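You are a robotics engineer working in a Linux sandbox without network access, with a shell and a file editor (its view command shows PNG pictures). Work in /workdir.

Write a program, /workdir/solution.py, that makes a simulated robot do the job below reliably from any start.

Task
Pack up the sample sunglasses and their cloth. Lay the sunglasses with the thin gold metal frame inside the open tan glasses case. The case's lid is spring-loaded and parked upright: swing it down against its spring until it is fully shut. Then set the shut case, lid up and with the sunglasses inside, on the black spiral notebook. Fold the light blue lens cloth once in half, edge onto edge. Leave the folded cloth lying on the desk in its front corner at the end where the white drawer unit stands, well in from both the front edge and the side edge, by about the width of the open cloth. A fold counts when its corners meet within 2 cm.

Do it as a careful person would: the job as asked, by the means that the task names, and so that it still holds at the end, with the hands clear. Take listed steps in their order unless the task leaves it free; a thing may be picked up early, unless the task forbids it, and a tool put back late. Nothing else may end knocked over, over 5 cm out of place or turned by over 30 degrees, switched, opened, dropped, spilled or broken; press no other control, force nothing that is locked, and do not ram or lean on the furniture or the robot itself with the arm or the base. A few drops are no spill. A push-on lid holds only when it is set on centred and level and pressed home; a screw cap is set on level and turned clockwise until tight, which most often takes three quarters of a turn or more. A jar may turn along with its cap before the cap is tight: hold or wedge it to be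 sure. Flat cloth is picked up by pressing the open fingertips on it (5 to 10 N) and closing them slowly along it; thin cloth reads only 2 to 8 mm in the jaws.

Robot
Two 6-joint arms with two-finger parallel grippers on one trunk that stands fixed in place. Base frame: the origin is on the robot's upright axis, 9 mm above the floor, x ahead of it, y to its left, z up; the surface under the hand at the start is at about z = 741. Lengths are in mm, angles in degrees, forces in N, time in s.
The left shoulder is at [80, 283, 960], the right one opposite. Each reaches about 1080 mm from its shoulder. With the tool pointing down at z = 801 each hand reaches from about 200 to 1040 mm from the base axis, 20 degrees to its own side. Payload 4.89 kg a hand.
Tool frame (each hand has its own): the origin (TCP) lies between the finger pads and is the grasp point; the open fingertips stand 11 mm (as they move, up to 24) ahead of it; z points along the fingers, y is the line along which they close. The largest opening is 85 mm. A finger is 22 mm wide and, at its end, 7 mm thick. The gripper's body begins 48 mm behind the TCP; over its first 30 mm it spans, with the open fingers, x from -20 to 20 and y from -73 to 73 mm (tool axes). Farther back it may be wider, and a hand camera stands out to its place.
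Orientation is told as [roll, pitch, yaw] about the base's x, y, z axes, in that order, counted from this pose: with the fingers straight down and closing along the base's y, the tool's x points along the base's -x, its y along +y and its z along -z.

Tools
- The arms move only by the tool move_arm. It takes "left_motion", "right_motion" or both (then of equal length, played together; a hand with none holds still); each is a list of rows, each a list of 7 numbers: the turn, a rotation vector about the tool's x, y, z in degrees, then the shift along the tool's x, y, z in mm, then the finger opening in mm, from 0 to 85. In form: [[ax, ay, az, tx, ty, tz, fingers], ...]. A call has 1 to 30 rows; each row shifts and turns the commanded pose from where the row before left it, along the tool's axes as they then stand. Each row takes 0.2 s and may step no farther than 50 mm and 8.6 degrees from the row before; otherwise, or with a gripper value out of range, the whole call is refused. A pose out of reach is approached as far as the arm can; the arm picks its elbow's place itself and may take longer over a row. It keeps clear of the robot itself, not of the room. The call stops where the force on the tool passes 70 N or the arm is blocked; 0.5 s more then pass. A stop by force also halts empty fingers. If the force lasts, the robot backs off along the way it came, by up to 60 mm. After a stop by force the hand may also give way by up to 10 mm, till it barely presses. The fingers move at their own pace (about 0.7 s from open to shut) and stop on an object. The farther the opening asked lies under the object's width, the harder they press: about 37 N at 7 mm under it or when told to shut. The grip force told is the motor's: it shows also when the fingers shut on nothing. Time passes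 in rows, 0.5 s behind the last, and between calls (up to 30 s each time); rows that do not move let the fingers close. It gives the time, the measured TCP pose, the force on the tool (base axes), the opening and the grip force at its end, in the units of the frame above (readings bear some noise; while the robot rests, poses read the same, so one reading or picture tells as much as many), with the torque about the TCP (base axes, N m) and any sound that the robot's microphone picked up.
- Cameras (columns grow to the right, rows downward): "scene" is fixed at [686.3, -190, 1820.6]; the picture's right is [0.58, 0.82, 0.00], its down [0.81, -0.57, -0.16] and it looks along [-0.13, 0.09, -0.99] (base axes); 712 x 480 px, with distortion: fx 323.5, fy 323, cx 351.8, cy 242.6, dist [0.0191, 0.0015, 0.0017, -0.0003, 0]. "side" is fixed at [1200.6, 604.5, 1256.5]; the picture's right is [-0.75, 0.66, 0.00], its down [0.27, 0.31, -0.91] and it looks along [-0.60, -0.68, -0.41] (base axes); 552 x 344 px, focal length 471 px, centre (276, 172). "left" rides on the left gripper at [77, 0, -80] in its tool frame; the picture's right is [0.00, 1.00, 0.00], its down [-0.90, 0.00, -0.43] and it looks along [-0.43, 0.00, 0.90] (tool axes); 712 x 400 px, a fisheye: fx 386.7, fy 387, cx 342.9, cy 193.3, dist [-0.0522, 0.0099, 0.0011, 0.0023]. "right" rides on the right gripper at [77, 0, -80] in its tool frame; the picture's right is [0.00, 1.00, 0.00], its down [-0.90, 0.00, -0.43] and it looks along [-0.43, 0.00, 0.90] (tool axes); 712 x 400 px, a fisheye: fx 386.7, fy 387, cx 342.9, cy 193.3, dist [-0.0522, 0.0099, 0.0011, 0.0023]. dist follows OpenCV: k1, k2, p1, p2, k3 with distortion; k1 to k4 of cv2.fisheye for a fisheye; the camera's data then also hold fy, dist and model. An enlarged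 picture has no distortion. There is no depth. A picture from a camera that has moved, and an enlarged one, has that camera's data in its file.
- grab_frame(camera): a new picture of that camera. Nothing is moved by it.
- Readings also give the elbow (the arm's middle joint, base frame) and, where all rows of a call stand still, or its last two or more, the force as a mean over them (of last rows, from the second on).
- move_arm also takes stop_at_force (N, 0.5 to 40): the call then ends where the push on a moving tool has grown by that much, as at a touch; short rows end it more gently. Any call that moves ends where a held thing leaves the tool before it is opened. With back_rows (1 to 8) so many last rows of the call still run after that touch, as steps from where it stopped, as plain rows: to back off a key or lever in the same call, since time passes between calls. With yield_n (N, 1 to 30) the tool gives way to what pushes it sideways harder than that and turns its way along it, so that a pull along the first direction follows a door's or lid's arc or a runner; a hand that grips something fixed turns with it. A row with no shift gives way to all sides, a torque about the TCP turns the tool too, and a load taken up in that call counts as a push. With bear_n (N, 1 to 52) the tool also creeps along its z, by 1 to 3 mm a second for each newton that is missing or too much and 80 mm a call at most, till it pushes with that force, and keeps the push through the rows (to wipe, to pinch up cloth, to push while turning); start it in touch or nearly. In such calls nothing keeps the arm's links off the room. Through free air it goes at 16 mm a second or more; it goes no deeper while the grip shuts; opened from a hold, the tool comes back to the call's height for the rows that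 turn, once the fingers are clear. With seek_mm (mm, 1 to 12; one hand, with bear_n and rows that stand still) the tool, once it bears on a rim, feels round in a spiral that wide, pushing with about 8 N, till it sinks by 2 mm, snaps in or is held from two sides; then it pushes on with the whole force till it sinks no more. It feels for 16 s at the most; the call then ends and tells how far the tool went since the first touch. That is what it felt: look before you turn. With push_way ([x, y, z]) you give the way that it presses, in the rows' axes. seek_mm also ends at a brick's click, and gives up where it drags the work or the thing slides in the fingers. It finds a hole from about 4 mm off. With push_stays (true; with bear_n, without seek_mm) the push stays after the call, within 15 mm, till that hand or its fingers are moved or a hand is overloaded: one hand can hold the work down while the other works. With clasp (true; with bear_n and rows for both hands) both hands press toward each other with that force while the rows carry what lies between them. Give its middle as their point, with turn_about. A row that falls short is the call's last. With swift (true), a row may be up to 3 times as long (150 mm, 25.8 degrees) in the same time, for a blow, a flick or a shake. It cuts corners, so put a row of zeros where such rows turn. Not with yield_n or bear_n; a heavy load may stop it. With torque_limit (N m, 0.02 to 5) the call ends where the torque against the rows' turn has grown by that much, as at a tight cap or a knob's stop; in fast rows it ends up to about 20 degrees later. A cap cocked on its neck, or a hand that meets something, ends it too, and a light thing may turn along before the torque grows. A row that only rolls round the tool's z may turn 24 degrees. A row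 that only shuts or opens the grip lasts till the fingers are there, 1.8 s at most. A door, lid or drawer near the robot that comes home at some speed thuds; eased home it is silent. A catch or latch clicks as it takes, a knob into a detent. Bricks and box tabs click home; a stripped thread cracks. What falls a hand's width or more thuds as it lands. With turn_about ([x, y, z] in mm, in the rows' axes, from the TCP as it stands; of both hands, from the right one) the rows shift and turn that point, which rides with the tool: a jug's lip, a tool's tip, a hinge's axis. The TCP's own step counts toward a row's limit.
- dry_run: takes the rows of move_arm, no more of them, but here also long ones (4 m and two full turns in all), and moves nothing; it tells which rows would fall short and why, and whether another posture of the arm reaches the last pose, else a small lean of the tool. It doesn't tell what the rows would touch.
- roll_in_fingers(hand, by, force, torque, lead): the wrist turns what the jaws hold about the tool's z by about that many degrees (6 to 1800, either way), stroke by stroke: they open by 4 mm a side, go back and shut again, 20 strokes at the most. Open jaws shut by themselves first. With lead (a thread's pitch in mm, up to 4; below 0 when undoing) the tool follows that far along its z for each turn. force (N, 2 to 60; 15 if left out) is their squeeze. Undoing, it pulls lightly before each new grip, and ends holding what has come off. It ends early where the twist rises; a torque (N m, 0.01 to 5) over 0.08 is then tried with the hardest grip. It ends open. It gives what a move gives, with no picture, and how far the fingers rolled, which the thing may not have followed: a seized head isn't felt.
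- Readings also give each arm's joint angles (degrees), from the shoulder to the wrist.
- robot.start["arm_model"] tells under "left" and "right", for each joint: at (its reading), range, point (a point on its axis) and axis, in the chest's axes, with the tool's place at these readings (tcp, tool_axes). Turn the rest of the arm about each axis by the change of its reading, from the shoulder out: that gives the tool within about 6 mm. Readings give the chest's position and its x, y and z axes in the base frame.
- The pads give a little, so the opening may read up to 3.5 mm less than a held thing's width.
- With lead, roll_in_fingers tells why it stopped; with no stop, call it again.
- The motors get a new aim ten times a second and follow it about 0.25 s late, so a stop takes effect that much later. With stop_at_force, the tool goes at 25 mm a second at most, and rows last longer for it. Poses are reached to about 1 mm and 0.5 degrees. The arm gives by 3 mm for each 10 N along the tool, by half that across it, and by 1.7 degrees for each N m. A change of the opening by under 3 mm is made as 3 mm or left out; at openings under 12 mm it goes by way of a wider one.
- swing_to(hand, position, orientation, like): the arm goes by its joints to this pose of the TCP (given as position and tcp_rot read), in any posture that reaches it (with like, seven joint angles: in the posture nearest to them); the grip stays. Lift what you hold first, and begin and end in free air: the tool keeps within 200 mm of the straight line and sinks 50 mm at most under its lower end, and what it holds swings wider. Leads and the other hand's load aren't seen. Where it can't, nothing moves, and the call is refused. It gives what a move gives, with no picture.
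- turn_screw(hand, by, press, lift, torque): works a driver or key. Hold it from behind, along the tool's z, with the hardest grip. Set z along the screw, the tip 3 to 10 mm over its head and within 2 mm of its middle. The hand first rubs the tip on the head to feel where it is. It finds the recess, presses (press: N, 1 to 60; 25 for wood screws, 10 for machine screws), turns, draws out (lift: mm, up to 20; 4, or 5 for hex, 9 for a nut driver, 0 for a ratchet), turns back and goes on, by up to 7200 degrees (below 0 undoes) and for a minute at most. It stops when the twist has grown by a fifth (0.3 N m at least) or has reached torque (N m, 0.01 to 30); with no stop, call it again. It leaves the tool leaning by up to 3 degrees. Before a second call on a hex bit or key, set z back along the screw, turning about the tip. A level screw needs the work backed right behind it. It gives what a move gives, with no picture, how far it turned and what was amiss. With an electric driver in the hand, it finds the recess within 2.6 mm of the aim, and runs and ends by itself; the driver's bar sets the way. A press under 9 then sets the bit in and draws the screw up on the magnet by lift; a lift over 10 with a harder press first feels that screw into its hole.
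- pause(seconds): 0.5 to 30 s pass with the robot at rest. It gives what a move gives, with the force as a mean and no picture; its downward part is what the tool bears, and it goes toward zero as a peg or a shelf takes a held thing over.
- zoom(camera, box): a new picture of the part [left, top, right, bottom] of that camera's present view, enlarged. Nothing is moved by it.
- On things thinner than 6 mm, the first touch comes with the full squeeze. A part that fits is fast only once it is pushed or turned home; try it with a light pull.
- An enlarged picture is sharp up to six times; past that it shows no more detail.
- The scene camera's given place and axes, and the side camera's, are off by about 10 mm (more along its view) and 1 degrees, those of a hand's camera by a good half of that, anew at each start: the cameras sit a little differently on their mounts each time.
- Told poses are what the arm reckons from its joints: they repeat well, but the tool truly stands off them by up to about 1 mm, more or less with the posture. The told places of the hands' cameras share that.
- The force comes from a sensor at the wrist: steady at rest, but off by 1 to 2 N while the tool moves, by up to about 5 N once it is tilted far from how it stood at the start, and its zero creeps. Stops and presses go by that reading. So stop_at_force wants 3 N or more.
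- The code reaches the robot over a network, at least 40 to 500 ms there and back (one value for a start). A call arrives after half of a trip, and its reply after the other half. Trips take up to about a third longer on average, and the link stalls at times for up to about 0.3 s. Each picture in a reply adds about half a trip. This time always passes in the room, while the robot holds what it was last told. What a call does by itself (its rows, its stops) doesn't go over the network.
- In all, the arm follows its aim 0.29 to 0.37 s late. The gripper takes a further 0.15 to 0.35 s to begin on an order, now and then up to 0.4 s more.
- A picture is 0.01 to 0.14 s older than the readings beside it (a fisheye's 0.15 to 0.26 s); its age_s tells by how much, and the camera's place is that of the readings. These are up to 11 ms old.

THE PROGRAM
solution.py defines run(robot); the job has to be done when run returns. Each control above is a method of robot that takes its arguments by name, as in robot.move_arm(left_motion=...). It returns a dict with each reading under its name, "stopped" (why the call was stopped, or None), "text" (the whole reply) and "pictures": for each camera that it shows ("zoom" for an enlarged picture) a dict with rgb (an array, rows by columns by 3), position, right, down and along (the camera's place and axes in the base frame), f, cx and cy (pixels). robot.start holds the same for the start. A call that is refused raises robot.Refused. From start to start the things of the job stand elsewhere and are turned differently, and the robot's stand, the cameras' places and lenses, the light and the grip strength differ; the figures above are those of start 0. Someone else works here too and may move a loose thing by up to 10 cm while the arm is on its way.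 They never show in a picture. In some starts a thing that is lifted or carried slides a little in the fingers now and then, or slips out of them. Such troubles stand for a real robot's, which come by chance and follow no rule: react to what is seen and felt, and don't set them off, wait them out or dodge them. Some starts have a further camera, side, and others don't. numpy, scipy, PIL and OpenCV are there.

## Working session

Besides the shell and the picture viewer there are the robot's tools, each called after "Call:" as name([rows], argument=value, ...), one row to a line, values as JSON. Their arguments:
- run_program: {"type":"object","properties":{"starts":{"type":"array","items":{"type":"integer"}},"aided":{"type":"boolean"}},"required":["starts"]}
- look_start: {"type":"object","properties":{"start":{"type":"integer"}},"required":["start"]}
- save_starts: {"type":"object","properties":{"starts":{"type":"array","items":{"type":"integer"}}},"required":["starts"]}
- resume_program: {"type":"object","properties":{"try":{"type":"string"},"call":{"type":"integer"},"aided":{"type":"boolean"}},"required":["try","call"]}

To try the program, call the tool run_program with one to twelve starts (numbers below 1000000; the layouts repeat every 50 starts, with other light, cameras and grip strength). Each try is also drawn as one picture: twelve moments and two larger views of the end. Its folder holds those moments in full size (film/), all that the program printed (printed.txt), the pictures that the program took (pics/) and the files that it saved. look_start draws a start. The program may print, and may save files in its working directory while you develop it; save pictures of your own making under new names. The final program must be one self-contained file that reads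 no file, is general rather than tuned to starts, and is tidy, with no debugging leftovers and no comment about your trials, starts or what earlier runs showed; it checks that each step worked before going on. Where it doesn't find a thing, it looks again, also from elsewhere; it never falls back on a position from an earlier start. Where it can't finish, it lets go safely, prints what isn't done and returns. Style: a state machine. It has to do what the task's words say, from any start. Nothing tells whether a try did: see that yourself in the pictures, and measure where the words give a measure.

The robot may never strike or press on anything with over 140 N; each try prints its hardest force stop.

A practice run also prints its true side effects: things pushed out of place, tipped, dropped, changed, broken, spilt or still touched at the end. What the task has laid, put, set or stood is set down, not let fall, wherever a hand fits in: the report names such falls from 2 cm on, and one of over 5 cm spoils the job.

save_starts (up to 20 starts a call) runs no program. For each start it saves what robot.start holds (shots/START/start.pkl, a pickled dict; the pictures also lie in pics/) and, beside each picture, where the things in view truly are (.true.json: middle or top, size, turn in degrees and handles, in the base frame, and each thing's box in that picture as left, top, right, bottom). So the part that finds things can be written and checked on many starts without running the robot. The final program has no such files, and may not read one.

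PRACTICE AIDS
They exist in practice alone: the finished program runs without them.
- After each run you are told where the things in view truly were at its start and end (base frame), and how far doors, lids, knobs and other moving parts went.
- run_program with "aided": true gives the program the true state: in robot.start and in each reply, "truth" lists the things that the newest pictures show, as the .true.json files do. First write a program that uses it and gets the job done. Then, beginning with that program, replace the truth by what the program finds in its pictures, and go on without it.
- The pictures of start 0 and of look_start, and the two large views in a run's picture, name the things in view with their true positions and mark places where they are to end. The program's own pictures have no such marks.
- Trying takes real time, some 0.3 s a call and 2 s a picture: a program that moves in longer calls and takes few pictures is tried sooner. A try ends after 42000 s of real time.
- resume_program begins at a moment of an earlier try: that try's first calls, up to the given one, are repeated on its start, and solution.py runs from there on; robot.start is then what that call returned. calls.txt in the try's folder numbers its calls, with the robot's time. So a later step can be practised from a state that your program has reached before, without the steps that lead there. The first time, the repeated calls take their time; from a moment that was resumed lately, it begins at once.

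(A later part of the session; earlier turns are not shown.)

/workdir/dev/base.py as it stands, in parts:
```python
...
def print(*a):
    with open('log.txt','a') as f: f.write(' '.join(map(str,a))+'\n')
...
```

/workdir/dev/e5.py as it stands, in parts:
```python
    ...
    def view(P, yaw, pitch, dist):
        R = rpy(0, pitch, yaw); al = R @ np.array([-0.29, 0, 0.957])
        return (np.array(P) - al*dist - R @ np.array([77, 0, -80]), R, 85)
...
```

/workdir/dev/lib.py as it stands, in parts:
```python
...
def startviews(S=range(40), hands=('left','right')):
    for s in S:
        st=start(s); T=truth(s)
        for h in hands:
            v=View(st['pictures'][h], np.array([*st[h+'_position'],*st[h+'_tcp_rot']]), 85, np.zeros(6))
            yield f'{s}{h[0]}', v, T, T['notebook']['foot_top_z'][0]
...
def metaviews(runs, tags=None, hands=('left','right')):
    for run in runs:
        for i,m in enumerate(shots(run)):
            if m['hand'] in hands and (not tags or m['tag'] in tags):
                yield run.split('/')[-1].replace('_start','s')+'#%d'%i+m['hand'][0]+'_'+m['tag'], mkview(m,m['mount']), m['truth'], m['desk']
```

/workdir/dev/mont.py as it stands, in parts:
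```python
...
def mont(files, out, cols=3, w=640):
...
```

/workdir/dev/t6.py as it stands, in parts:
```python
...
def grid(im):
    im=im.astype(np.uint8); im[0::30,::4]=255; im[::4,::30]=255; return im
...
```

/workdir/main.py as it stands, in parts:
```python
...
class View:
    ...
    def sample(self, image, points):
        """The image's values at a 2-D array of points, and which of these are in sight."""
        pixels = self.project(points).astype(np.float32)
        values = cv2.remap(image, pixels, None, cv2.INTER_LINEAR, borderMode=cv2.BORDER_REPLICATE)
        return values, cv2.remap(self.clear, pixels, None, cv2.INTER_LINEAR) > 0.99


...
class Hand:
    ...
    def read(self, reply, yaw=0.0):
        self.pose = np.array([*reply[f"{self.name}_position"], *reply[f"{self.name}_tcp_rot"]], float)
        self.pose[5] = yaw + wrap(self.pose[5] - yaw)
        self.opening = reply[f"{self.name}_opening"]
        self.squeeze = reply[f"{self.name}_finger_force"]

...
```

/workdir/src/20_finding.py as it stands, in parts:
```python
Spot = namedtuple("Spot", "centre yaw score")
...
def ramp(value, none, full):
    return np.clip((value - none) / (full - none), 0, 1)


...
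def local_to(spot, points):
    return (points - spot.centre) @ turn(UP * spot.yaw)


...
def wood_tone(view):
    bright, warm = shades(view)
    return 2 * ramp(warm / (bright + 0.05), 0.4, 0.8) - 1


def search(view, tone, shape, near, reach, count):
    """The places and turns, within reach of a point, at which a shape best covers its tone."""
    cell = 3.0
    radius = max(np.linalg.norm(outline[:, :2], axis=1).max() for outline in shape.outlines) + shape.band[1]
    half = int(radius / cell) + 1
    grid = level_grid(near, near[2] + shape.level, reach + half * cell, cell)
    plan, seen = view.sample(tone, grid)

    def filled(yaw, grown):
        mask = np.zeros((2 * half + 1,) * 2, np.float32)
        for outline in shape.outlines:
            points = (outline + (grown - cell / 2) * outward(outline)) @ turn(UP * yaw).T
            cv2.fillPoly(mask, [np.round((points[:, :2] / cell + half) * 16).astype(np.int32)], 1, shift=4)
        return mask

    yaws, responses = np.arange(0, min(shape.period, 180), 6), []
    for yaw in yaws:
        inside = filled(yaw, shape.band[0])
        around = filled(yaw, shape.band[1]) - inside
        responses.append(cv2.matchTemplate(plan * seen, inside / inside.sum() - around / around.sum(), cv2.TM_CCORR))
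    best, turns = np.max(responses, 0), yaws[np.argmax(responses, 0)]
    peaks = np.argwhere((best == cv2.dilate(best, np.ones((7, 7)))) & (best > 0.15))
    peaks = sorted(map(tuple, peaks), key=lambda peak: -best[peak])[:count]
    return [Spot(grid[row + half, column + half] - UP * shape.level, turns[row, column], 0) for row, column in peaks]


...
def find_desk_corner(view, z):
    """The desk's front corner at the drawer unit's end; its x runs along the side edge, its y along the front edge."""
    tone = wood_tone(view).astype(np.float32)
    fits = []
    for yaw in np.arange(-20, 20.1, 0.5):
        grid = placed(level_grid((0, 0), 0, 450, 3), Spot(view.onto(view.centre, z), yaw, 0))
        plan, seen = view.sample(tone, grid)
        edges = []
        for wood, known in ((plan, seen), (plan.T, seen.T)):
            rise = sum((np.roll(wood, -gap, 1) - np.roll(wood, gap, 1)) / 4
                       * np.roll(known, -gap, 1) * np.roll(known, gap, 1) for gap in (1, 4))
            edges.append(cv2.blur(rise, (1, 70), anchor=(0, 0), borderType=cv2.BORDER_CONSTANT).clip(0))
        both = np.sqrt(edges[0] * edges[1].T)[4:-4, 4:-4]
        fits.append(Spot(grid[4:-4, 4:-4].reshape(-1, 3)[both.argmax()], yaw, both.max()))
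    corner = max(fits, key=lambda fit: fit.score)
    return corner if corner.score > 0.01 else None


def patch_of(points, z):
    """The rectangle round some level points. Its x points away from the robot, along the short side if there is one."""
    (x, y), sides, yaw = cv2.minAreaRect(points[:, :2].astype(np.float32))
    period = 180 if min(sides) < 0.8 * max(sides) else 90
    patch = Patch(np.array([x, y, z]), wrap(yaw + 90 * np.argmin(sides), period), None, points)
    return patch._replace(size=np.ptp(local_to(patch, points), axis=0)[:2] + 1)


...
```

```bash
cd /workdir && cat src/60_cloth.py.txt; cat dev/hooks.py; cat dev/build.sh; cat dev/lib.py; cat dev/t12.py; cat dev/t13.py; cat dev/x1.py
```

```text
    # States: the cloth

    def find_corner(self):
        """Finds the desk's corner, and from it the place for the folded cloth."""
        for place in LOOKOUTS["right"]:
            corner = find_desk_corner(self.view_of(self.right, self.on_desk(place) - [30, 60, 0], 500), self.desk)
            if corner:
                self.cloth_place = placed(np.array([CLOTH_INSET, CLOTH_INSET, 0]), corner)
                self.cloth = find_cloth(self.right.look(), self.cloth_place, 250)
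                return self.check_cloth
        raise Stuck("no picture shows the desk's corner")

    def check_cloth(self):
        """Looks at the cloth from above: is it in its place, and is it half as wide as it is long?"""
        self.cloth, _ = self.locate(self.right, "lens cloth", self.cloth, find_cloth)
        if apart(self.cloth.centre, self.cloth_place) > 40:
            return self.slide_cloth
        halved = (np.abs(self.cloth.size - (CLOTH_SIZE / 2, CLOTH_SIZE)) < (8, 12)).all()
        return self.check_corners if halved and len(self.cloth.points) > 0.87 * self.cloth.size.prod() else self.fold_cloth

    def press_on_cloth(self, x, y):
        """Sets the open fingertips on the cloth, either side of a point of it."""
        touch = pose_with(placed(np.array([x, y, 0]), self.cloth), (0, 0, self.cloth.yaw), UP * tip_ahead(85))
        self.travel(self.right, shifted(touch, UP * 50))
        self.right.feel(shifted(touch, -UP * 10))

    def slide_cloth(self):
        hand = self.right
        self.press_on_cloth(0, 0)
        if lowest_tip(hand.pose, 85) < self.desk + 8:
            hand.move(hand.pose, hand.pose, shifted(hand.pose, self.cloth_place - self.cloth.centre), step=5, bear_n=5)
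        return self.check_cloth

    def fold_cloth(self):
        """Pinches the middle of an edge, draws the cloth out flat, and lays that edge on the opposite one.

        A cloth that no longer lies smooth is taken by its far edge and lifted first, so that it falls open."""
        hand, cloth = self.right, self.cloth
        rumpled = self.cloth_handled or cloth.size.min() < CLOTH_SIZE - 15

        def pinching(height):
            inset = cloth.size[0] / 2 - PINCH_DEPTH - min(2 * self.missed_pinches, 6) + PINCH_OPENING / 2
            point = placed(np.array([inset if rumpled else -inset, 0, height]), cloth)
            return pose_with(point, (0, 0, cloth.yaw + 90), FINGERTIPS)

        self.travel(hand, pinching(45), PINCH_OPENING)
        if not rumpled:
            seen = track(hand.look(), CLOTH_OUTLINE, outward(CLOTH_OUTLINE), Spot(cloth.centre, cloth.yaw, 1))
            if seen is None:
                return self.check_cloth
            cloth = cloth._replace(centre=seen.centre, yaw=seen.yaw, size=(CLOTH_SIZE, CLOTH_SIZE))
        hand.move(pinching(12), step=12)
        hand.feel(pinching(-10))
        hand.grip(PINCH_OPENING, PINCH_OPENING, 21, 17, 13, 0, 0, bear_n=7)
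        hand.move(pinching(6), step=6)
        if hand.holds(CLOTH_WIDTH):
            self.cloth_handled = True
            spreading, folding = folding_ways(cloth, self.cloth_place, rumpled)
            if hand.move(*spreading, step=6):
                hand.move(*folding)
        else:
            self.missed_pinches += 1
        hand.grip(14)
        hand.move(backed(hand.pose, 40), step=8)
        return self.check_cloth

    def check_corners(self):
        """Looks across the folded cloth at a slant, and presses down a corner that stands up."""
        view = self.view_of(self.right, self.cloth.centre, 300, self.cloth.yaw, 50)
        seen = find_cloth(view, self.cloth.centre, 60)
        if seen is None:
            return self.check_cloth
        x, y, _ = local_to(self.cloth, seen.points).T
        edge = self.cloth.size[0] / 2
        for side in (-1, 1):
            if ((x > edge + 10) & (side * y > 55)).any():
                self.press_on_cloth(edge, 20 * side)
                return self.check_cloth
        self.done.add("cloth")
        self.park(self.right)
        return self.check_shut_case

    def let_go(self):
        """Sets down whatever a hand still holds and takes both hands clear."""
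        for hand in (self.left, self.right):
            if hand.squeeze > 5:
                hand.feel(at_height(hand.pose, self.desk), force=4, step=4)
                hand.grip(min(85, hand.opening + 12))
            hand.move(at_height(hand.pose, max(hand.pose[2], self.desk + 200)), step=15)


def run(robot):
    job = Job(robot)
    try:
        job.run()
    except (Stuck, robot.Refused) as reason:
        undone = "; ".join(words for step, words in STEPS.items() if step not in job.done)
        print(f"Stopped because {reason}. Not done: {undone or 'the last check'}.")
        job.let_go()


# ---- dev hooks ----
import pickle, json, functools, time, builtins
np.set_printoptions(precision=1, suppress=True, linewidth=250)
_T = {}; _meta = []; _prev = {}; _state = ['start']; _clock=[0]
def _log(*a):
    with open('log.txt', 'a') as f: f.write(' '.join(map(str, a)) + '\n')
class _Spy:
    def __init__(s, r): s.r = r; s.start = r.start; s.Refused = r.Refused; s.note(r.start)
    def note(s, rep):
        _clock[0] = rep.get('clock', _clock[0])
        for t in rep.get('truth') or []: _T[t['name']] = t
        snd = [v for k, v in rep.items() if 'sound' in k or 'hear' in k]
        if snd: _log('      SOUND', snd)
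        for n, t in _T.items():
            if n in ('gold sunglasses', 'tan glasses case', 'notebook', 'lens cloth', 'eraser', 'caliper', 'tan case lid'):
                c = np.array(t['centre'])
                if n in _prev and np.abs(c - _prev[n]).max() > 2: _log('      MOVED', n, _prev[n], c, t.get('yaw'), t.get('tilt'), t.get('now', ''))
                if n not in _prev or np.abs(c - _prev[n]).max() > 2: _prev[n] = c
        return rep
    def __getattr__(s, k):
        def call(**kw):
            rep = getattr(s.r, k)(**kw)
            if k == 'move_arm':
                h = 'left' if 'left_motion' in kw else 'right'
                _log(f"  {rep['clock']:.1f}", h[0], rep[h+'_position'], rep[h+'_tcp_rot'], 'F', rep[h+'_contact_force'], 'open', rep[h+'_opening'], rep[h+'_finger_force'], {a: b for a, b in kw.items() if 'motion' not in a} or '', (rep['stopped'] or '')[:70])
            if k == 'dry_run' and 'short' in rep['text']: _log('   dry', rep['text'][:150])
            return s.note(rep)
        return call
_look = Hand.look
def _look2(s):
    v = _look(s)
    _meta.append(dict(tag=_state[0], hand=s.name, pos=s.pose[:3], rot=s.pose[3:], opening=s.opening, mount=s.mount, desk=_job[0].desk, truth=json.loads(json.dumps(_T, default=lambda a: a.tolist())), cam={k: x for k, x in v.picture.items() if k != 'rgb'}))
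    pickle.dump(_meta, open('meta.pkl', 'wb')); _log('   pic', len(_meta)-1)
    return v
Hand.look = _look2
_N = {'gold sunglasses': ('gold sunglasses', 0), 'open case': ('tan glasses case', 0), 'shut case': ('tan glasses case', 0), 'notebook': ('notebook', 90)}
def _err(name, s):
    if s is None: return 'None'
    t = _T.get(_N.get(name, [0])[0]); e = ''
    if t:
        tr = Spot(np.array(t['centre']), t['yaw'] + _N[name][1], 0); e = 'err %s' % np.append(local_to(tr, s.centre)[:2], wrap(s.yaw - tr.yaw, 180))
    return '%s %.1f score %.2f %s' % (s.centre, s.yaw, s.score, e)
_find = find; _depth = [0]
def find(view, shape, near, reach):
    _depth[0] += 1; s = _find(view, shape, near, reach); _depth[0] -= 1; _log('   find', shape.name, _err(shape.name, s)); return s
_fit = fit_outline
def fit_outline(view, p, n, spot, c):
    s = _fit(view, p, n, spot, c)
    if not _depth[0]: _log('   fit', len(p), 'moved', local_to(spot, s.centre)[:2], '%.1f' % wrap(s.yaw - spot.yaw), 'score %.2f' % s.score)
    return s
_cal = calibrate
def calibrate(*a):
    r = _cal(*a); _log('   cal', r, 'true z', _T.get('notebook', {}).get('foot_top_z')); return r
_fc = find_cloth
def _cloth_truth():
    t = _T.get('lens cloth')
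    if not t: return ''
    c = np.array(t['own_corners']); return 'TRUE gaps %s %s top %.0f' % (c[0]-c[3], c[1]-c[2], t['top_z']-c[:,2].min())
def find_cloth(*a):
    c = _fc(*a); _log('   cloth', c and (c.centre, round(c.yaw,1), c.size, round(len(c.points)/c.size.prod(),2)), _cloth_truth()); return c
_fd = find_desk_corner
def find_desk_corner(*a):
    c = _fd(*a); t = _T.get('desk right corner'); _log('   corner', c, t and c and (local_to(c, np.array(t.get('centre', t.get('top')))), t['yaw']+90)); return c
_job = [None]
def _run(self):
    _job[0] = self
    state, visits = self.survey, Counter()
    while state:
        visits[state] += 1; _state[0] = state.__name__; _log('STATE', state.__name__, 'desk %.1f' % self.desk, self.lid, self.hold if state.__name__ == 'lay_glasses' else '')
        if visits[state] > self.VISITS: raise Stuck(f"no progress at '{state.__name__}'")
        try: state = state()
        except Stuck as e: _log('STUCK', e); raise
        state = _redirect(self, state)
    _log('END', _clock[0], dict(Counter({k.__name__: v for k, v in visits.items()})))
def _redirect(job, state): return state
Job.run = _run
_main = run
def run(robot): _main(_Spy(robot))
_lay = Job.lay_glasses
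def _inhand(job, name, h):
    t = _T.get(name)
    if t: _log('      INHAND', name, into_tool(h.pose, np.array(t['centre'])), '%.0f' % wrap(t['yaw'] - h.pose[5], 180), t.get('tilt'))
_holds = Hand.holds
def _holds2(s, w):
    r = _holds(s, w)
    if w is not CLOTH_WIDTH: _inhand(_job[0], 'gold sunglasses' if w is GLASSES_WIDTH else 'tan glasses case', s)
    return r
Hand.holds = _holds2
cd /workdir
python3 - <<'PY'
import glob
fs=sorted(glob.glob('src/*'))
s=''
for f in fs:
    t=open(f).read()
    s+= t if (not s or f.endswith('.txt')) else ('\n' if s.rstrip().endswith('"""') and len(s)<3000 else '\n\n')+t
open('main.py','w').write(s)
PY
cat main.py "$@" > solution.py; python3 -m py_compile solution.py
import sys, glob, time
sys.path.insert(0,'/workdir/dev')
from common import *
from mont import mont
exec(compile(open('/workdir/main.py').read(), '/workdir/main.py', 'exec'))
np.set_printoptions(precision=2, suppress=True, linewidth=200)
def mkview(m, mount=np.zeros(6)):
    return View(m['cam'], np.array([*m['pos'],*m['rot']]), m['opening'], mount)
def startviews(S=range(40), hands=('left','right')):
    for s in S:
        st=start(s); T=truth(s)
        for h in hands:
            v=View(st['pictures'][h], np.array([*st[h+'_position'],*st[h+'_tcp_rot']]), 85, np.zeros(6))
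            yield f'{s}{h[0]}', v, T, T['notebook']['foot_top_z'][0]
def runviews(tags=None, runs=AIDED, hands=('left','right')):
    cal=pickle.load(open('/workdir/dev/cal.pkl','rb'))
    for run in runs:
        for m in shots(run,tags):
            if m['hand'] not in hands: continue
            mount,z=cal[run,m['hand']]
            yield run.split('start')[-1]+m['hand'][0]+'_'+m['tag'], mkview(m,mount), m['truth'], z
def metaviews(runs, tags=None, hands=('left','right')):
    for run in runs:
        for i,m in enumerate(shots(run)):
            if m['hand'] in hands and (not tags or m['tag'] in tags):
                yield run.split('/')[-1].replace('_start','s')+'#%d'%i+m['hand'][0]+'_'+m['tag'], mkview(m,m['mount']), m['truth'], m['desk']
from lib import *
R=sorted(glob.glob('/workdir/runs/01[45]*')+glob.glob('/workdir/runs/020*'))
print('corner')
for n,v,T,z in itertools.chain(metaviews(R,('find_corner',)), startviews(hands=('right',))):
    t=T['desk right corner']; c=find_desk_corner(v,z); e=local_to(c,np.array(t.get('centre',t.get('top'))))[:2]-(190,185)
    print(n.split('#')[0],'%.2f'%c.score,'' if np.abs(e).max()<20 else 'BAD',end='; ')
print('\nfalse',[round(float(find_desk_corner(v,z).score),2) for n,v,T,z in startviews(hands=('left',))])
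from lib import *
R=sorted(glob.glob('/workdir/runs/01[45]*')+glob.glob('/workdir/runs/02*'))
E=[];ims=[]
for n,v,T,z in metaviews(R,('check_open_case','take_glasses')):
    if 'gold sunglasses' not in T: continue
    t=T['gold sunglasses']; c=np.array([*t['centre'][:2],z]); tr=Spot(c,t['yaw'],0)
    if apart(v.position,c)>45 or v.position[2]<z+280: continue
    f=find_gold_frame(v,c,150)
    e=f and np.array([*local_to(tr,f.centre)[:2],wrap(f.yaw-tr.yaw,180),*f.size])
    if f: E.append(e)
    if not f or np.abs(e[:3]).max()>4.5:
        print(n,e,t['tilt']); g=level_grid(c,z+22,110,.7)
        ims+=[v.sample(v.rgb,g)[0].astype(np.uint8), cv2.applyColorMap((np.clip(v.sample(gleam(v),g)[0]/.12,0,1)*255).astype(np.uint8),cv2.COLORMAP_TURBO)[...,::-1].copy()]
E=np.array(E); print(len(E),E.mean(0),E.std(0),E.min(0),E.max(0))
if ims: mont(ims[:24],'m.png',6,315)
for n,v,T,z in startviews():
    f=find_gold_frame(v,np.array([*v.onto(v.centre,z)[:2],z]),400)
    if f and apart(f.centre,np.array(T['gold sunglasses']['centre']))>30: print('FALSE',n,f.centre,f.size)
def run(robot):
    robot=_Spy(robot); job=Job(robot); _job[0]=job; h=job.right
    h.look()
    t=_T['lens cloth']; c=np.array(t['own_corners']); job.desk=c[:,2].min()-1
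    def tr(): _log(_cloth_truth())
    tr()
    e=c[3]-c[2]; edge=Spot(job.on_desk((c[2]+c[3])/2),np.degrees(np.arctan2(e[1],e[0]))-90,0)
    pose=lambda y,z,o: pose_with(placed(np.array([0,y,z]),edge),(0,0,edge.yaw),(0,0,tip_ahead(o)))
    h.move(pose(-20,35,85),opening=85,rest=1); h.look()
    h.feel(pose(-20,-10,85)); z=h.pose[2]-pose(0,0,85)[2]; _log(z)
    h.move(pose(-20,30,85),step=10,rest=1); h.look(); tr()
    for y,o in ((-10,85),(0,85),(0,70),(0,55),(0,40),(0,25),(0,13)):
        h.move(pose(y,28,o),opening=o,rest=2); h.move(pose(y,z,o),pose(y,z,o),pose(y,z,o),pose(y,30,o),step=8,rest=1); h.look(); tr()
```

```bash
cd /workdir && cat dev/common.py dev/mont.py dev/rep.py; ls runs | tail -40; cat > dev/t14.py <<'EOF'
from lib import *
R=sorted(glob.glob('/workdir/runs/020*'))
ims=[];seen=set()
for n,v,T,z in metaviews(R,('find_corner',)):
    k=n.split('#')[0]
    if k in seen: continue
    seen.add(k); ims.append(v.rgb.astype(np.uint8))
mont(ims[:9],'m.png',3,620)
EOF
bash dev/build.sh dev/hooks.py; cd dev && python3 t14.py; ls -la /workdir/m.png /workdir/dev/m.png
```

```text
import json, pickle, glob, numpy as np
def truth(s):
    out={}
    for f in sorted(glob.glob(f'/workdir/shots/{s}/pics/*.true.json')):
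        for t in json.load(open(f))['things']:
            out.setdefault(t['name'],t)
    return out
def start(s):
    return pickle.load(open(f'/workdir/shots/{s}/start.pkl','rb'))
from PIL import Image
import os
def shots(run, tags=None):
    meta = pickle.load(open(f'{run}/meta.pkl','rb'))
    fs = [f for f in sorted(glob.glob(f'{run}/pics/*.png')) if ('left' in f or 'right' in f) and '/000_' not in f]
    out=[]
    for m,f in zip(meta,fs):
        if tags and m['tag'] not in tags: continue
        m['file']=f; m['cam']['rgb']=np.array(Image.open(f).convert('RGB')); out.append(m)
    return out
AIDED=[f'/workdir/runs/010_start{s}' for s in (1,5,6)]+[f'/workdir/runs/012_start{s}' for s in (3,4,7,8,9,10,11,12)]
import sys
from PIL import Image, ImageDraw
def mont(files, out, cols=3, w=640):
    ims=[Image.open(f).convert('RGB') if isinstance(f,str) else Image.fromarray(f) for f in files]
    ims=[m.resize((w,int(m.height*w/m.width)),Image.LANCZOS) for m in ims]
    h=max(m.height for m in ims); rows=(len(ims)+cols-1)//cols
    W=Image.new('RGB',(w*cols,h*rows))
    for i,m in enumerate(ims):
        if isinstance(files[i],str): ImageDraw.Draw(m).text((3,3),'/'.join(files[i].split('/')[-3:]),fill=(255,255,0))
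        W.paste(m,(w*(i%cols),h*(i//cols)))
    W.save(out)
if __name__=='__main__':
    mont(sys.argv[3:], '/workdir/dev/m.png', int(sys.argv[1]), int(sys.argv[2]))
import sys,glob,re
for r in sorted(glob.glob('/workdir/runs/%s_*'%sys.argv[1]),key=lambda r:int(r.split('start')[-1])):
    L=open(r+'/log.txt').read().splitlines()
    st=[l.split()[1] for l in L if l.startswith('STATE')]
    nom='survey check_open_case take_glasses lay_glasses free_left_hand check_open_case shut_lid check_shut_case take_case set_case release_case check_shut_case find_corner check_cloth fold_cloth check_cloth check_corners check_shut_case'.split()
    g=[l[l.index('TRUE'):] for l in L if 'TRUE gaps' in l]
    print(r.split('/')[-1],L[-1][:60].split('{')[0],'nominal' if st==nom else ' '.join(st), g[-1] if g else '', 'SLIP'*sum('held thing' in l for l in L))
010_start6
010_start7
011_start3
011_start7
012_start10
012_start11
012_start12
012_start3
012_start4
012_start7
012_start8
012_start9
013_start9
014_start0
014_start12
014_start9
015_start13
015_start14
015_start20
015_start25
015_start26
015_start34
015_start36
015_start8
016_start7
017_start8
018_start8
019_start8
020_start15
020_start16
020_start17
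020_start18
020_start19
020_start21
020_start22
020_start23
020_start24
020_start25
020_start27
020_start28
-rw-r--r-- 1 agent agent 2543686 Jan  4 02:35 /workdir/dev/m.pngls: cannot access '/workdir/m.png': No such file or directory
```

View /workdir/dev/m.png

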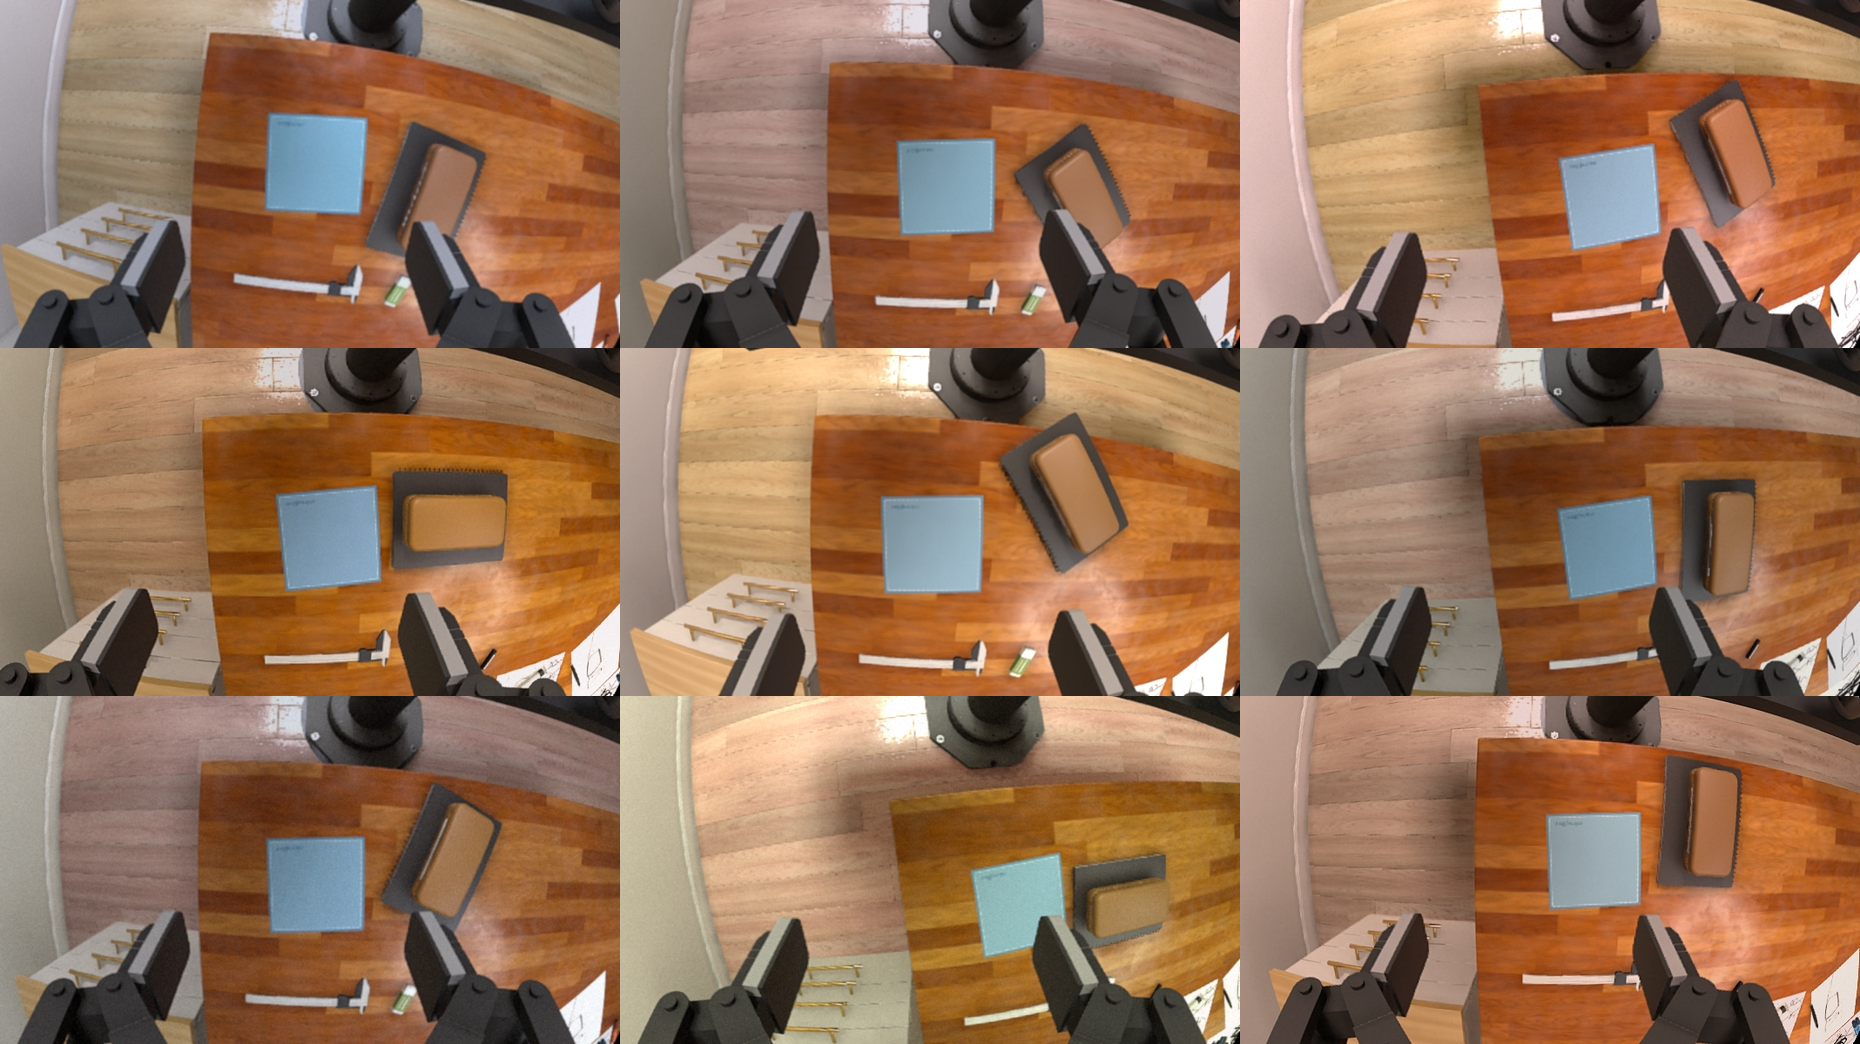

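```bash
cd /workdir && python3 - <<'EOF'
p='src/20_finding.py'; s=open(p).read()
s=s.replace("ramp(warm / (bright + 0.05), 0.4, 0.8)","ramp(warm / (bright + 0.05), 0.6, 1.0)")
old=s[s.index("        edges = []\n        for wood, known"):s.index("def patch_of")]
new='''        edges = []
        for wood, known in ((plan, seen), (plan.T, seen.T)):
            rise = sum((np.roll(wood, -gap, 1) - np.roll(wood, gap, 1)) / 4
                       * np.roll(known, -gap, 1) * np.roll(known, gap, 1) for gap in (1, 4))
            ahead, behind = (cv2.blur(rise, (1, 70), anchor=(0, end), borderType=cv2.BORDER_CONSTANT) for end in (0, 69))
            edges.append(ahead - behind.clip(0))
        both = np.minimum(edges[0], edges[1].T)[4:-4, 4:-4]
        merit = both + (edges[0] + edges[1].T)[4:-4, 4:-4] * (both > 0.8 * both.max())
        fits.append(Spot(grid[4:-4, 4:-4].reshape(-1, 3)[merit.argmax()], yaw, merit.max()))
    corner = max(fits, key=lambda fit: fit.score)
    return corner if corner.score > -10 else None


'''
s=s.replace(old,new); open(p,'w').write(s)
EOF
cat > dev/t12.py <<'EOF'
from lib import *
R=sorted(glob.glob('/workdir/runs/01[45]*')+glob.glob('/workdir/runs/02*'))
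print('corner'); done=set();E=[]
for n,v,T,z in itertools.chain(metaviews(R,('find_corner',)), startviews(hands=('right',))):
    k=n.split('#')[0]
    if k in done or 'desk right corner' not in T: continue
    done.add(k)
    t=T['desk right corner']; c=find_desk_corner(v,z)
    if c is None: print(k,'None',end='; '); continue
    e=local_to(c,np.array(t.get('centre',t.get('top'))))[:2]-(190,185)
    print(k,'%.2f'%c.score,e.round() if np.abs(e).max()<20 else 'BAD',end='; ')
print('\nfalse',[round(float(c.score),2) for n,v,T,z in startviews(hands=('left',)) for c in [find_desk_corner(v,z)] if c])
EOF
bash dev/build.sh dev/hooks.py; cd dev && time python3 t12.py
```

```text
corner
015s13 2.39 [-3. -1.]; 015s14 2.26 [-1. -3.]; 015s20 2.17 [-3. -1.]; 015s25 2.14 [-7.  1.]; 015s26 1.95 [-3. -3.]; 015s36 2.10 [-2. -3.]; 015s8 2.39 [-4. -3.]; 020s15 1.90 [-8. -1.]; 020s16 2.24 [-1. -4.]; 020s17 1.87 [-1. -2.]; 020s18 2.53 [-1. -2.]; 020s19 2.56 [-2. -2.]; 020s21 2.31 [-5. -0.]; 020s23 2.29 [-5. -2.]; 020s24 2.39 [-1. -1.]; 020s25 2.22 [-4. -0.]; 020s27 2.17 [-2.  0.]; 020s28 2.03 [-5. -3.]; 0r 1.33 BAD; 1r 1.40 [3. 0.]; 2r 1.37 BAD; 3r 1.63 BAD; 4r 1.34 BAD; 5r 1.20 BAD; 6r 1.29 BAD; 7r 1.34 BAD; 8r 1.16 BAD; 9r 1.44 BAD; 10r 1.07 BAD; 11r 1.06 BAD; 12r 1.24 BAD; 13r 1.14 BAD; 14r 1.06 BAD; 15r 1.32 BAD; 16r 1.44 BAD; 17r 1.17 BAD; 18r 1.15 BAD; 19r 1.06 BAD; 20r 1.38 BAD; 21r 0.80 BAD; 22r 1.23 BAD; 23r 1.54 BAD; 24r 0.76 BAD; 25r 1.32 BAD; 26r 1.37 BAD; 27r 1.95 BAD; 28r 1.50 BAD; 29r 1.01 BAD; 30r 1.29 BAD; 31r 1.44 BAD; 32r 1.48 BAD; 33r 1.33 BAD; 34r 1.09 BAD; 35r 1.14 BAD; 36r 1.40 BAD; 37r 1.28 BAD; 38r 1.52 BAD; 39r 1.30 BAD; 
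false [0.72, 0.7, 0.93, 0.68, 0.8, 0.85, 0.87, 0.67, 0.64, 0.75, 0.77, 1.04, 0.61, 0.51, 0.78, 1.0, 0.46, 0.76, 0.75, 0.7, 0.47, 1.29, 0.44, 0.66, 0.77, 1.05, 1.45, 0.93, 0.88, 0.95, 0.64, 0.79, 1.21, 0.82, 1.13, 0.82, 1.05, 1.13, 0.66, 0.76]
real	1m2.059s
user	0m59.922s
sys	0m1.697s
```

```bash
cd /workdir && python3 - <<'EOF'
p='src/20_finding.py'; s=open(p).read()
old=s[s.index("        edges = []\n        for wood, known"):s.index("def patch_of")]
new='''        edges = []
        for wood, known in ((plan, seen), (plan.T, seen.T)):
            rise = sum((np.roll(wood, -gap, 1) - np.roll(wood, gap, 1)) / 4
                       * np.roll(known, -gap, 1) * np.roll(known, gap, 1) for gap in (1, 4))
            edges.append(cv2.blur(rise, (1, 70), anchor=(0, 0), borderType=cv2.BORDER_CONSTANT).clip(0))
        enclosed = np.flip(np.flip((plan > 0.4) & seen).cumsum(0).cumsum(1))
        merit = np.sqrt(edges[0] * edges[1].T) * ramp(enclosed / (enclosed.max() + 1), 0.7, 0.9)
        fits.append(Spot(grid.reshape(-1, 3)[merit.argmax()], yaw, merit.max()))
    corner = max(fits, key=lambda fit: fit.score)
    return corner if corner.score > -10 else None


'''
s=s.replace(old,new); open(p,'w').write(s)
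EOF
bash dev/build.sh dev/hooks.py; cd dev && time python3 t12.py
```

```text
corner
015s13 0.82 [-4. -1.]; 015s14 0.79 [-1. -3.]; 015s20 0.75 [-3. -1.]; 015s25 0.75 [-5. -2.]; 015s26 0.69 [-3. -3.]; 015s36 0.73 [-2. -3.]; 015s8 0.83 [-4. -3.]; 020s15 0.67 [-8. -1.]; 020s16 0.78 [-1. -4.]; 020s17 0.65 [-4. -3.]; 020s18 0.86 [-1. -2.]; 020s19 0.88 [-2. -2.]; 020s21 0.80 [-5. -0.]; 020s23 0.79 [-5. -2.]; 020s24 0.82 [-1. -1.]; 020s25 0.78 [-4. -0.]; 020s27 0.74 [-2.  0.]; 020s28 0.72 [-5. -3.]; 0r 0.38 BAD; 1r 0.50 [3. 0.]; 2r 0.28 BAD; 3r 0.10 BAD; 4r 0.22 BAD; 5r 0.34 BAD; 6r 0.35 BAD; 7r 0.33 BAD; 8r 0.19 BAD; 9r 0.60 BAD; 10r 0.17 BAD; 11r 0.19 BAD; 12r 0.33 BAD; 13r 0.14 BAD; 14r 0.20 BAD; 15r 0.21 BAD; 16r 0.30 BAD; 17r 0.43 BAD; 18r 0.24 BAD; 19r 0.12 BAD; 20r 0.21 BAD; 21r 0.12 BAD; 22r 0.36 BAD; 23r 0.44 BAD; 24r 0.15 BAD; 25r 0.34 BAD; 26r 0.38 BAD; 27r 0.28 BAD; 28r 0.61 BAD; 29r 0.28 BAD; 30r 0.32 BAD; 31r 0.18 BAD; 32r 0.60 BAD; 33r 0.33 BAD; 34r 0.15 BAD; 35r 0.18 BAD; 36r 0.36 BAD; 37r 0.23 BAD; 38r 0.46 BAD; 39r 0.24 BAD; 
false [0.11, 0.22, 0.38, 0.21, 0.17, 0.13, 0.1, 0.13, 0.18, 0.19, 0.17, 0.51, 0.2, 0.18, 0.07, 0.17, 0.09, 0.17, 0.37, 0.18, 0.13, 0.18, 0.33, 0.23, 0.17, 0.3, 0.25, 0.26, 0.37, 0.28, 0.39, 0.13, 0.29, 0.45, 0.38, 0.43, 0.1, 0.34, 0.11, 0.08]
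real	0m58.924s
user	0m57.445s
sys	0m1.226s
```

```bash
cd /workdir && python3 - <<'EOF'
p='src/20_finding.py'; s=open(p).read()
s=s.replace("""        plan, seen = view.sample(tone, grid)
        edges = []
""","""        plan, seen = view.sample(tone, grid)
        seen[:8] = seen[:, :8] = False
        edges = []
""")
open(p,'w').write(s)
EOF
sed -i "s/else 'BAD'/else 'BAD%s'%e.round()/" dev/t12.py
bash dev/build.sh dev/hooks.py; cd dev && time python3 t12.py
```

```text
corner
015s13 0.82 [-4. -1.]; 015s14 0.79 [-1. -3.]; 015s20 0.75 [-3. -1.]; 015s25 0.75 [-5. -2.]; 015s26 0.69 [-3. -3.]; 015s36 0.73 [-2. -3.]; 015s8 0.83 [-4. -3.]; 020s15 0.67 [-8. -1.]; 020s16 0.78 [-1. -4.]; 020s17 0.65 [-4. -3.]; 020s18 0.86 [-1. -2.]; 020s19 0.88 [-2. -2.]; 020s21 0.80 [-5. -0.]; 020s23 0.79 [-5. -2.]; 020s24 0.82 [-1. -1.]; 020s25 0.78 [-4. -0.]; 020s27 0.74 [-2.  0.]; 020s28 0.72 [-5. -3.]; 0r 0.38 BAD[-267.   -2.]; 1r 0.50 [3. 0.]; 2r 0.28 BAD[-259.   31.]; 3r 0.10 BAD[-317.   83.]; 4r 0.22 BAD[-264.   31.]; 5r 0.34 BAD[-259.   14.]; 6r 0.35 BAD[-262.   -5.]; 7r 0.33 BAD[-266.   14.]; 8r 0.19 BAD[-265.   26.]; 9r 0.60 BAD[-256.    7.]; 10r 0.17 BAD[-180.    7.]; 11r 0.19 BAD[-192.   14.]; 12r 0.33 BAD[-262.   19.]; 13r 0.14 BAD[-179.   21.]; 14r 0.20 BAD[-183.    2.]; 15r 0.21 BAD[-266.    2.]; 16r 0.30 BAD[-257.   10.]; 17r 0.43 BAD[-260.   12.]; 18r 0.24 BAD[-270.   18.]; 19r 0.12 BAD[-187.   14.]; 20r 0.21 BAD[-255.   39.]; 21r 0.12 BAD[-190.    3.]; 22r 0.36 BAD[-267.    1.]; 23r 0.44 BAD[-265.    8.]; 24r 0.15 BAD[-93.  -9.]; 25r 0.34 BAD[-263.   14.]; 26r 0.38 BAD[-261.   26.]; 27r 0.28 BAD[-399.    3.]; 28r 0.61 BAD[-266.   -6.]; 29r 0.28 BAD[-258.    2.]; 30r 0.32 BAD[-257.   14.]; 31r 0.18 BAD[-286.   10.]; 32r 0.60 BAD[-269.   -4.]; 33r 0.33 BAD[-261.   34.]; 34r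 0.15 BAD[-106.  -13.]; 35r 0.18 BAD[-96.   1.]; 36r 0.36 BAD[-270.   21.]; 37r 0.23 BAD[-207.   -8.]; 38r 0.46 BAD[-258.   -1.]; 39r 0.24 BAD[-249.   29.]; 
false [0.13, 0.07, 0.3, 0.19, 0.17, 0.14, 0.12, 0.13, 0.2, 0.19, 0.19, 0.25, 0.18, 0.09, 0.08, 0.17, 0.11, 0.15, 0.23, 0.16, 0.15, 0.2, 0.11, 0.16, 0.18, 0.32, 0.14, 0.26, 0.33, 0.26, 0.13, 0.09, 0.19, 0.32, 0.28, 0.31, 0.11, 0.34, 0.14, 0.06]
real	0m52.241s
user	0m51.322s
sys	0m1.092s
```

```bash
cd /workdir && python3 - <<'EOF'
p='src/20_finding.py'; s=open(p).read()
s=s.replace("""            edges.append(cv2.blur(rise, (1, 70), anchor=(0, 0), borderType=cv2.BORDER_CONSTANT).clip(0))
""","""            stretch = cv2.blur(rise, (1, 35), anchor=(0, 0), borderType=cv2.BORDER_CONSTANT).clip(0)
            edges.append(np.sqrt(stretch * np.roll(stretch, -35, 0)))
""")
open(p,'w').write(s)
EOF
sed -i "s/else 'BAD%s'%e.round()/else 'BAD'/" dev/t12.py
bash dev/build.sh dev/hooks.py; cd dev && time python3 t12.py
```

```text
corner
015s13 0.82 [-4. -1.]; 015s14 0.79 [-1. -3.]; 015s20 0.75 [-3. -1.]; 015s25 0.75 [-5. -2.]; 015s26 0.69 [-3. -3.]; 015s36 0.73 [-2. -3.]; 015s8 0.83 [-4. -3.]; 020s15 0.67 [-8. -1.]; 020s16 0.77 [-1. -4.]; 020s17 0.65 [-4. -3.]; 020s18 0.86 [-1. -2.]; 020s19 0.88 [-2. -2.]; 020s21 0.80 [-5. -0.]; 020s23 0.79 [-5. -2.]; 020s24 0.82 [-1. -1.]; 020s25 0.77 [-4. -0.]; 020s27 0.74 [-2.  0.]; 020s28 0.72 [-5. -3.]; 0r 0.20 BAD; 1r 0.27 BAD; 2r 0.21 BAD; 3r 0.09 BAD; 4r 0.18 BAD; 5r 0.23 BAD; 6r 0.22 BAD; 7r 0.21 BAD; 8r 0.11 BAD; 9r 0.38 BAD; 10r 0.13 BAD; 11r 0.14 BAD; 12r 0.21 BAD; 13r 0.08 BAD; 14r 0.13 BAD; 15r 0.15 BAD; 16r 0.23 BAD; 17r 0.23 BAD; 18r 0.14 BAD; 19r 0.07 BAD; 20r 0.18 BAD; 21r 0.08 BAD; 22r 0.22 BAD; 23r 0.29 BAD; 24r 0.07 BAD; 25r 0.21 BAD; 26r 0.26 BAD; 27r 0.24 BAD; 28r 0.42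 BAD; 29r 0.18 BAD; 30r 0.22 BAD; 31r 0.10 BAD; 32r 0.43 BAD; 33r 0.24 BAD; 34r 0.13 BAD; 35r 0.10 BAD; 36r 0.26 BAD; 37r 0.19 BAD; 38r 0.29 BAD; 39r 0.19 BAD; 
false [0.08, 0.07, 0.27, 0.14, 0.14, 0.1, 0.09, 0.09, 0.14, 0.1, 0.14, 0.19, 0.12, 0.05, 0.06, 0.11, 0.08, 0.09, 0.17, 0.08, 0.15, 0.09, 0.09, 0.15, 0.14, 0.28, 0.11, 0.2, 0.33, 0.2, 0.11, 0.06, 0.16, 0.19, 0.21, 0.2, 0.09, 0.31, 0.12, 0.03]
real	0m54.939s
user	0m53.813s
sys	0m1.259s
```

```bash
cd /workdir && sed -i 's/return corner if corner.score > -10 else None/return corner if corner.score > 0.3 else None/' src/20_finding.py && grep -n -A22 "STATE lay_glasses" runs/020_start22/log.txt | cut -c1-220 | head -40; grep -B6 "STATE lay_glasses" runs/020_start22/log.txt | cut -c1-200; sed -n 28,45p runs/020_start22/calls.txt | cut -c1-100;  grep -B5 -A14 "STATE lay_glasses" runs/015_start34/log.txt | cut -c1-220 | head -24; python3 -c "
import pickle
m=pickle.load(open('runs/020_start22/meta.pkl','rb'))[-1]['truth']
for k in m:
    if 'gold' in k: print(k,m[k])"
```

```text
46:STATE lay_glasses desk 752.9 100 Hold(yaw=np.float64(85.41179465259859), roll=0, pitch=0, lens=-1, away=-1)
47-  62.5 l [431.9, 297.6, 817.3] [-5.1, -0.3, 63.7] F [-0.3, 0.7, -0.2] open 32.0 0.2  stopped in row 8 (left hand): the held thing left the tool; the comman
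48-      MOVED gold sunglasses [377. 379. 804.] [392. 341. 773.] -96.0 104 
49-      INHAND gold sunglasses [-21.   58.7  39.3] 20 104
50-STATE free_left_hand desk 752.9 100 
51-  64.3 l [431.8, 297.7, 817.3] [-5.1, -0.3, 63.7] F [-0.4, 0.3, -0.3] open 44.0 0.1  
52-  66.3 l [429.6, 299.1, 851.5] [-5.1, -0.3, 63.7] F [-0.2, 0.6, -0.4] open 44.0 0.0  
53-  67.8 l [424.6, 301.0, 901.7] [-5.2, -0.3, 63.7] F [0.3, 0.4, -0.4] open 44.0 0.0  
54-STATE check_open_case desk 752.9 100 
55-  71.0 l [564.2, 267.7, 973.0] [0.2, 17.2, 0.3] F [0.7, 0.0, 1.7] open 85.1 0.1  
56-   pic 11
57-   find open case [514.5 268.3 752.9] -135.8 score 1.00 err [-0.6  0.1  0.2]
58-   find gold sunglasses None
59-STATE take_glasses desk 752.9 100 
60-  73.3 l [497.7, 322.5, 973.8] [-0.1, 16.8, -0.3] F [0.9, -0.4, 1.4] open 85.1 0.1  
61-   pic 12
62-   find gold sunglasses None
63-   find gold sunglasses None
64-   find gold sunglasses None
65-  76.0 l [460.3, 340.5, 1094.0] [0.0, 17.0, 0.2] F [0.9, -0.1, 1.3] open 85.1 0.0  
66-   pic 13
67-   find gold sunglasses None
68-   find gold sunglasses None
  55.2 l [373.1, 349.5, 780.1] [0.0, 0.0, 85.1] F [0.3, 0.3, -0.1] open 54.4 0.0  
  58.0 l [373.1, 349.5, 780.1] [0.0, 0.0, 85.1] F [0.1, 0.1, 0.0] open 33.9 17.2  
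      INHAND gold sunglasses [-29.7  -1.4  12.1] -1 2
  60.1 l [372.9, 349.1, 815.7] [0.0, 0.0, 85.1] F [0.1, 0.1, -0.3] open 33.9 17.3  
      MOVED gold sunglasses [376. 379. 768.] [377. 379. 804.] -96.0 2 
      INHAND gold sunglasses [-30.1  -1.5  11.7] -1 2
STATE lay_glasses desk 752.9 100 Hold(yaw=np.float64(85.41179465259859), roll=0, pitch=0, lens=-1, away=-1)
28 55.2 s move_arm
29 58.0 s move_arm
30 60.1 s move_arm
31 60.3 s dry_run
32 62.5 s move_arm
33 64.3 s move_arm
34 66.3 s move_arm
35 67.8 s move_arm
36 71.0 s move_arm
37 71.1 s grab_frame
38 73.3 s move_arm
39 73.5 s grab_frame
40 76.0 s move_arm
41 76.1 s grab_frame
42 79.2 s move_arm
43 79.3 s grab_frame
44 83.6 s move_arm
45 83.8 s grab_frame
  67.2 l [332.8, 350.2, 779.1] [0.0, 0.0, 58.9] F [-0.1, 0.2, 0.0] open 54.5 0.1  
  70.5 l [332.8, 350.2, 779.3] [0.0, 0.0, 58.9] F [-0.1, 0.1, -0.2] open 34.5 19.5  
   pic 11
  73.7 l [332.0, 349.9, 815.4] [0.0, 0.0, 58.9] F [0.2, 0.1, -0.2] open 34.5 20.0  
      MOVED gold sunglasses [348. 376. 768.] [348. 376. 804.] -121.0 2 
STATE lay_glasses desk 752.4 100 Hold(yaw=np.float64(59.679832161197965), roll=0, pitch=0, lens=-1, away=-1)
  78.7 l [502.3, 484.6, 817.4] [-9.9, 0.1, 43.0] F [0.6, -0.2, -0.4] open 22.8 0.1  stopped in row 18 (left hand): the held thing left the tool; the comma
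      MOVED gold sunglasses [348. 376. 804.] [521. 484. 772.] -140.0 54 
STATE free_left_hand desk 752.4 100 
  81.1 l [502.2, 484.5, 817.3] [-9.9, 0.0, 43.0] F [0.6, -0.4, 0.0] open 44.4 0.0  
  83.4 l [497.5, 488.5, 851.3] [-9.9, 0.0, 43.0] F [0.5, -0.6, -0.1] open 44.4 0.0  
  85.2 l [492.4, 495.1, 901.4] [-10.0, 0.0, 43.0] F [0.7, -0.4, 0.3] open 44.4 0.1  
STATE check_open_case desk 752.4 100 
  88.2 l [578.5, 497.1, 972.9] [0.0, 17.0, 0.0] F [-0.5, 1.6, 0.4] open 85.1 0.1  
   pic 12
   find open case [528.7 497.1 752.4] -136.7 score 0.97 err [0.1 1.2 0.3]
   find gold sunglasses [521.4 471.2 755.4] 28.8 score 0.40 err [  7.9  10.1 -11.2]
STATE take_glasses desk 752.4 100 
  90.9 l [576.4, 501.1, 973.0] [0.0, 17.0, 0.1] F [-0.1, 0.9, 0.4] open 85.1 0.1  
   pic 13
gold sunglasses {'name': 'gold sunglasses', 'centre': [390.0, 342.0, 771.0], 'size': [141.0, 36.0, 19.0], 'yaw': -94.0, 'tilt': 99, 'foot_top_z': [751.0, 790.0]}
gold sunglasses inner arm {'name': 'gold sunglasses inner arm', 'centre': [380.0, 355.0, 761.0], 'handles': [[375.0, 318.0, 758.0]], 'moves': 'turns', 'axis': [-0.15, 0.01, -0.99], 'pivot': [386.0, 411.0, 758.0], 'now': -0.0, 'shut_open': [0.0, 86.0]}
gold sunglasses outer arm {'name': 'gold sunglasses outer arm', 'centre': [370.0, 330.0, 760.0], 'handles': [[368.0, 366.0, 760.0]], 'moves': 'turns', 'axis': [0.15, -0.01, 0.99], 'pivot': [375.0, 273.0, 758.0], 'now': 5.2, 'shut_open': [0.0, 86.0]}
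```

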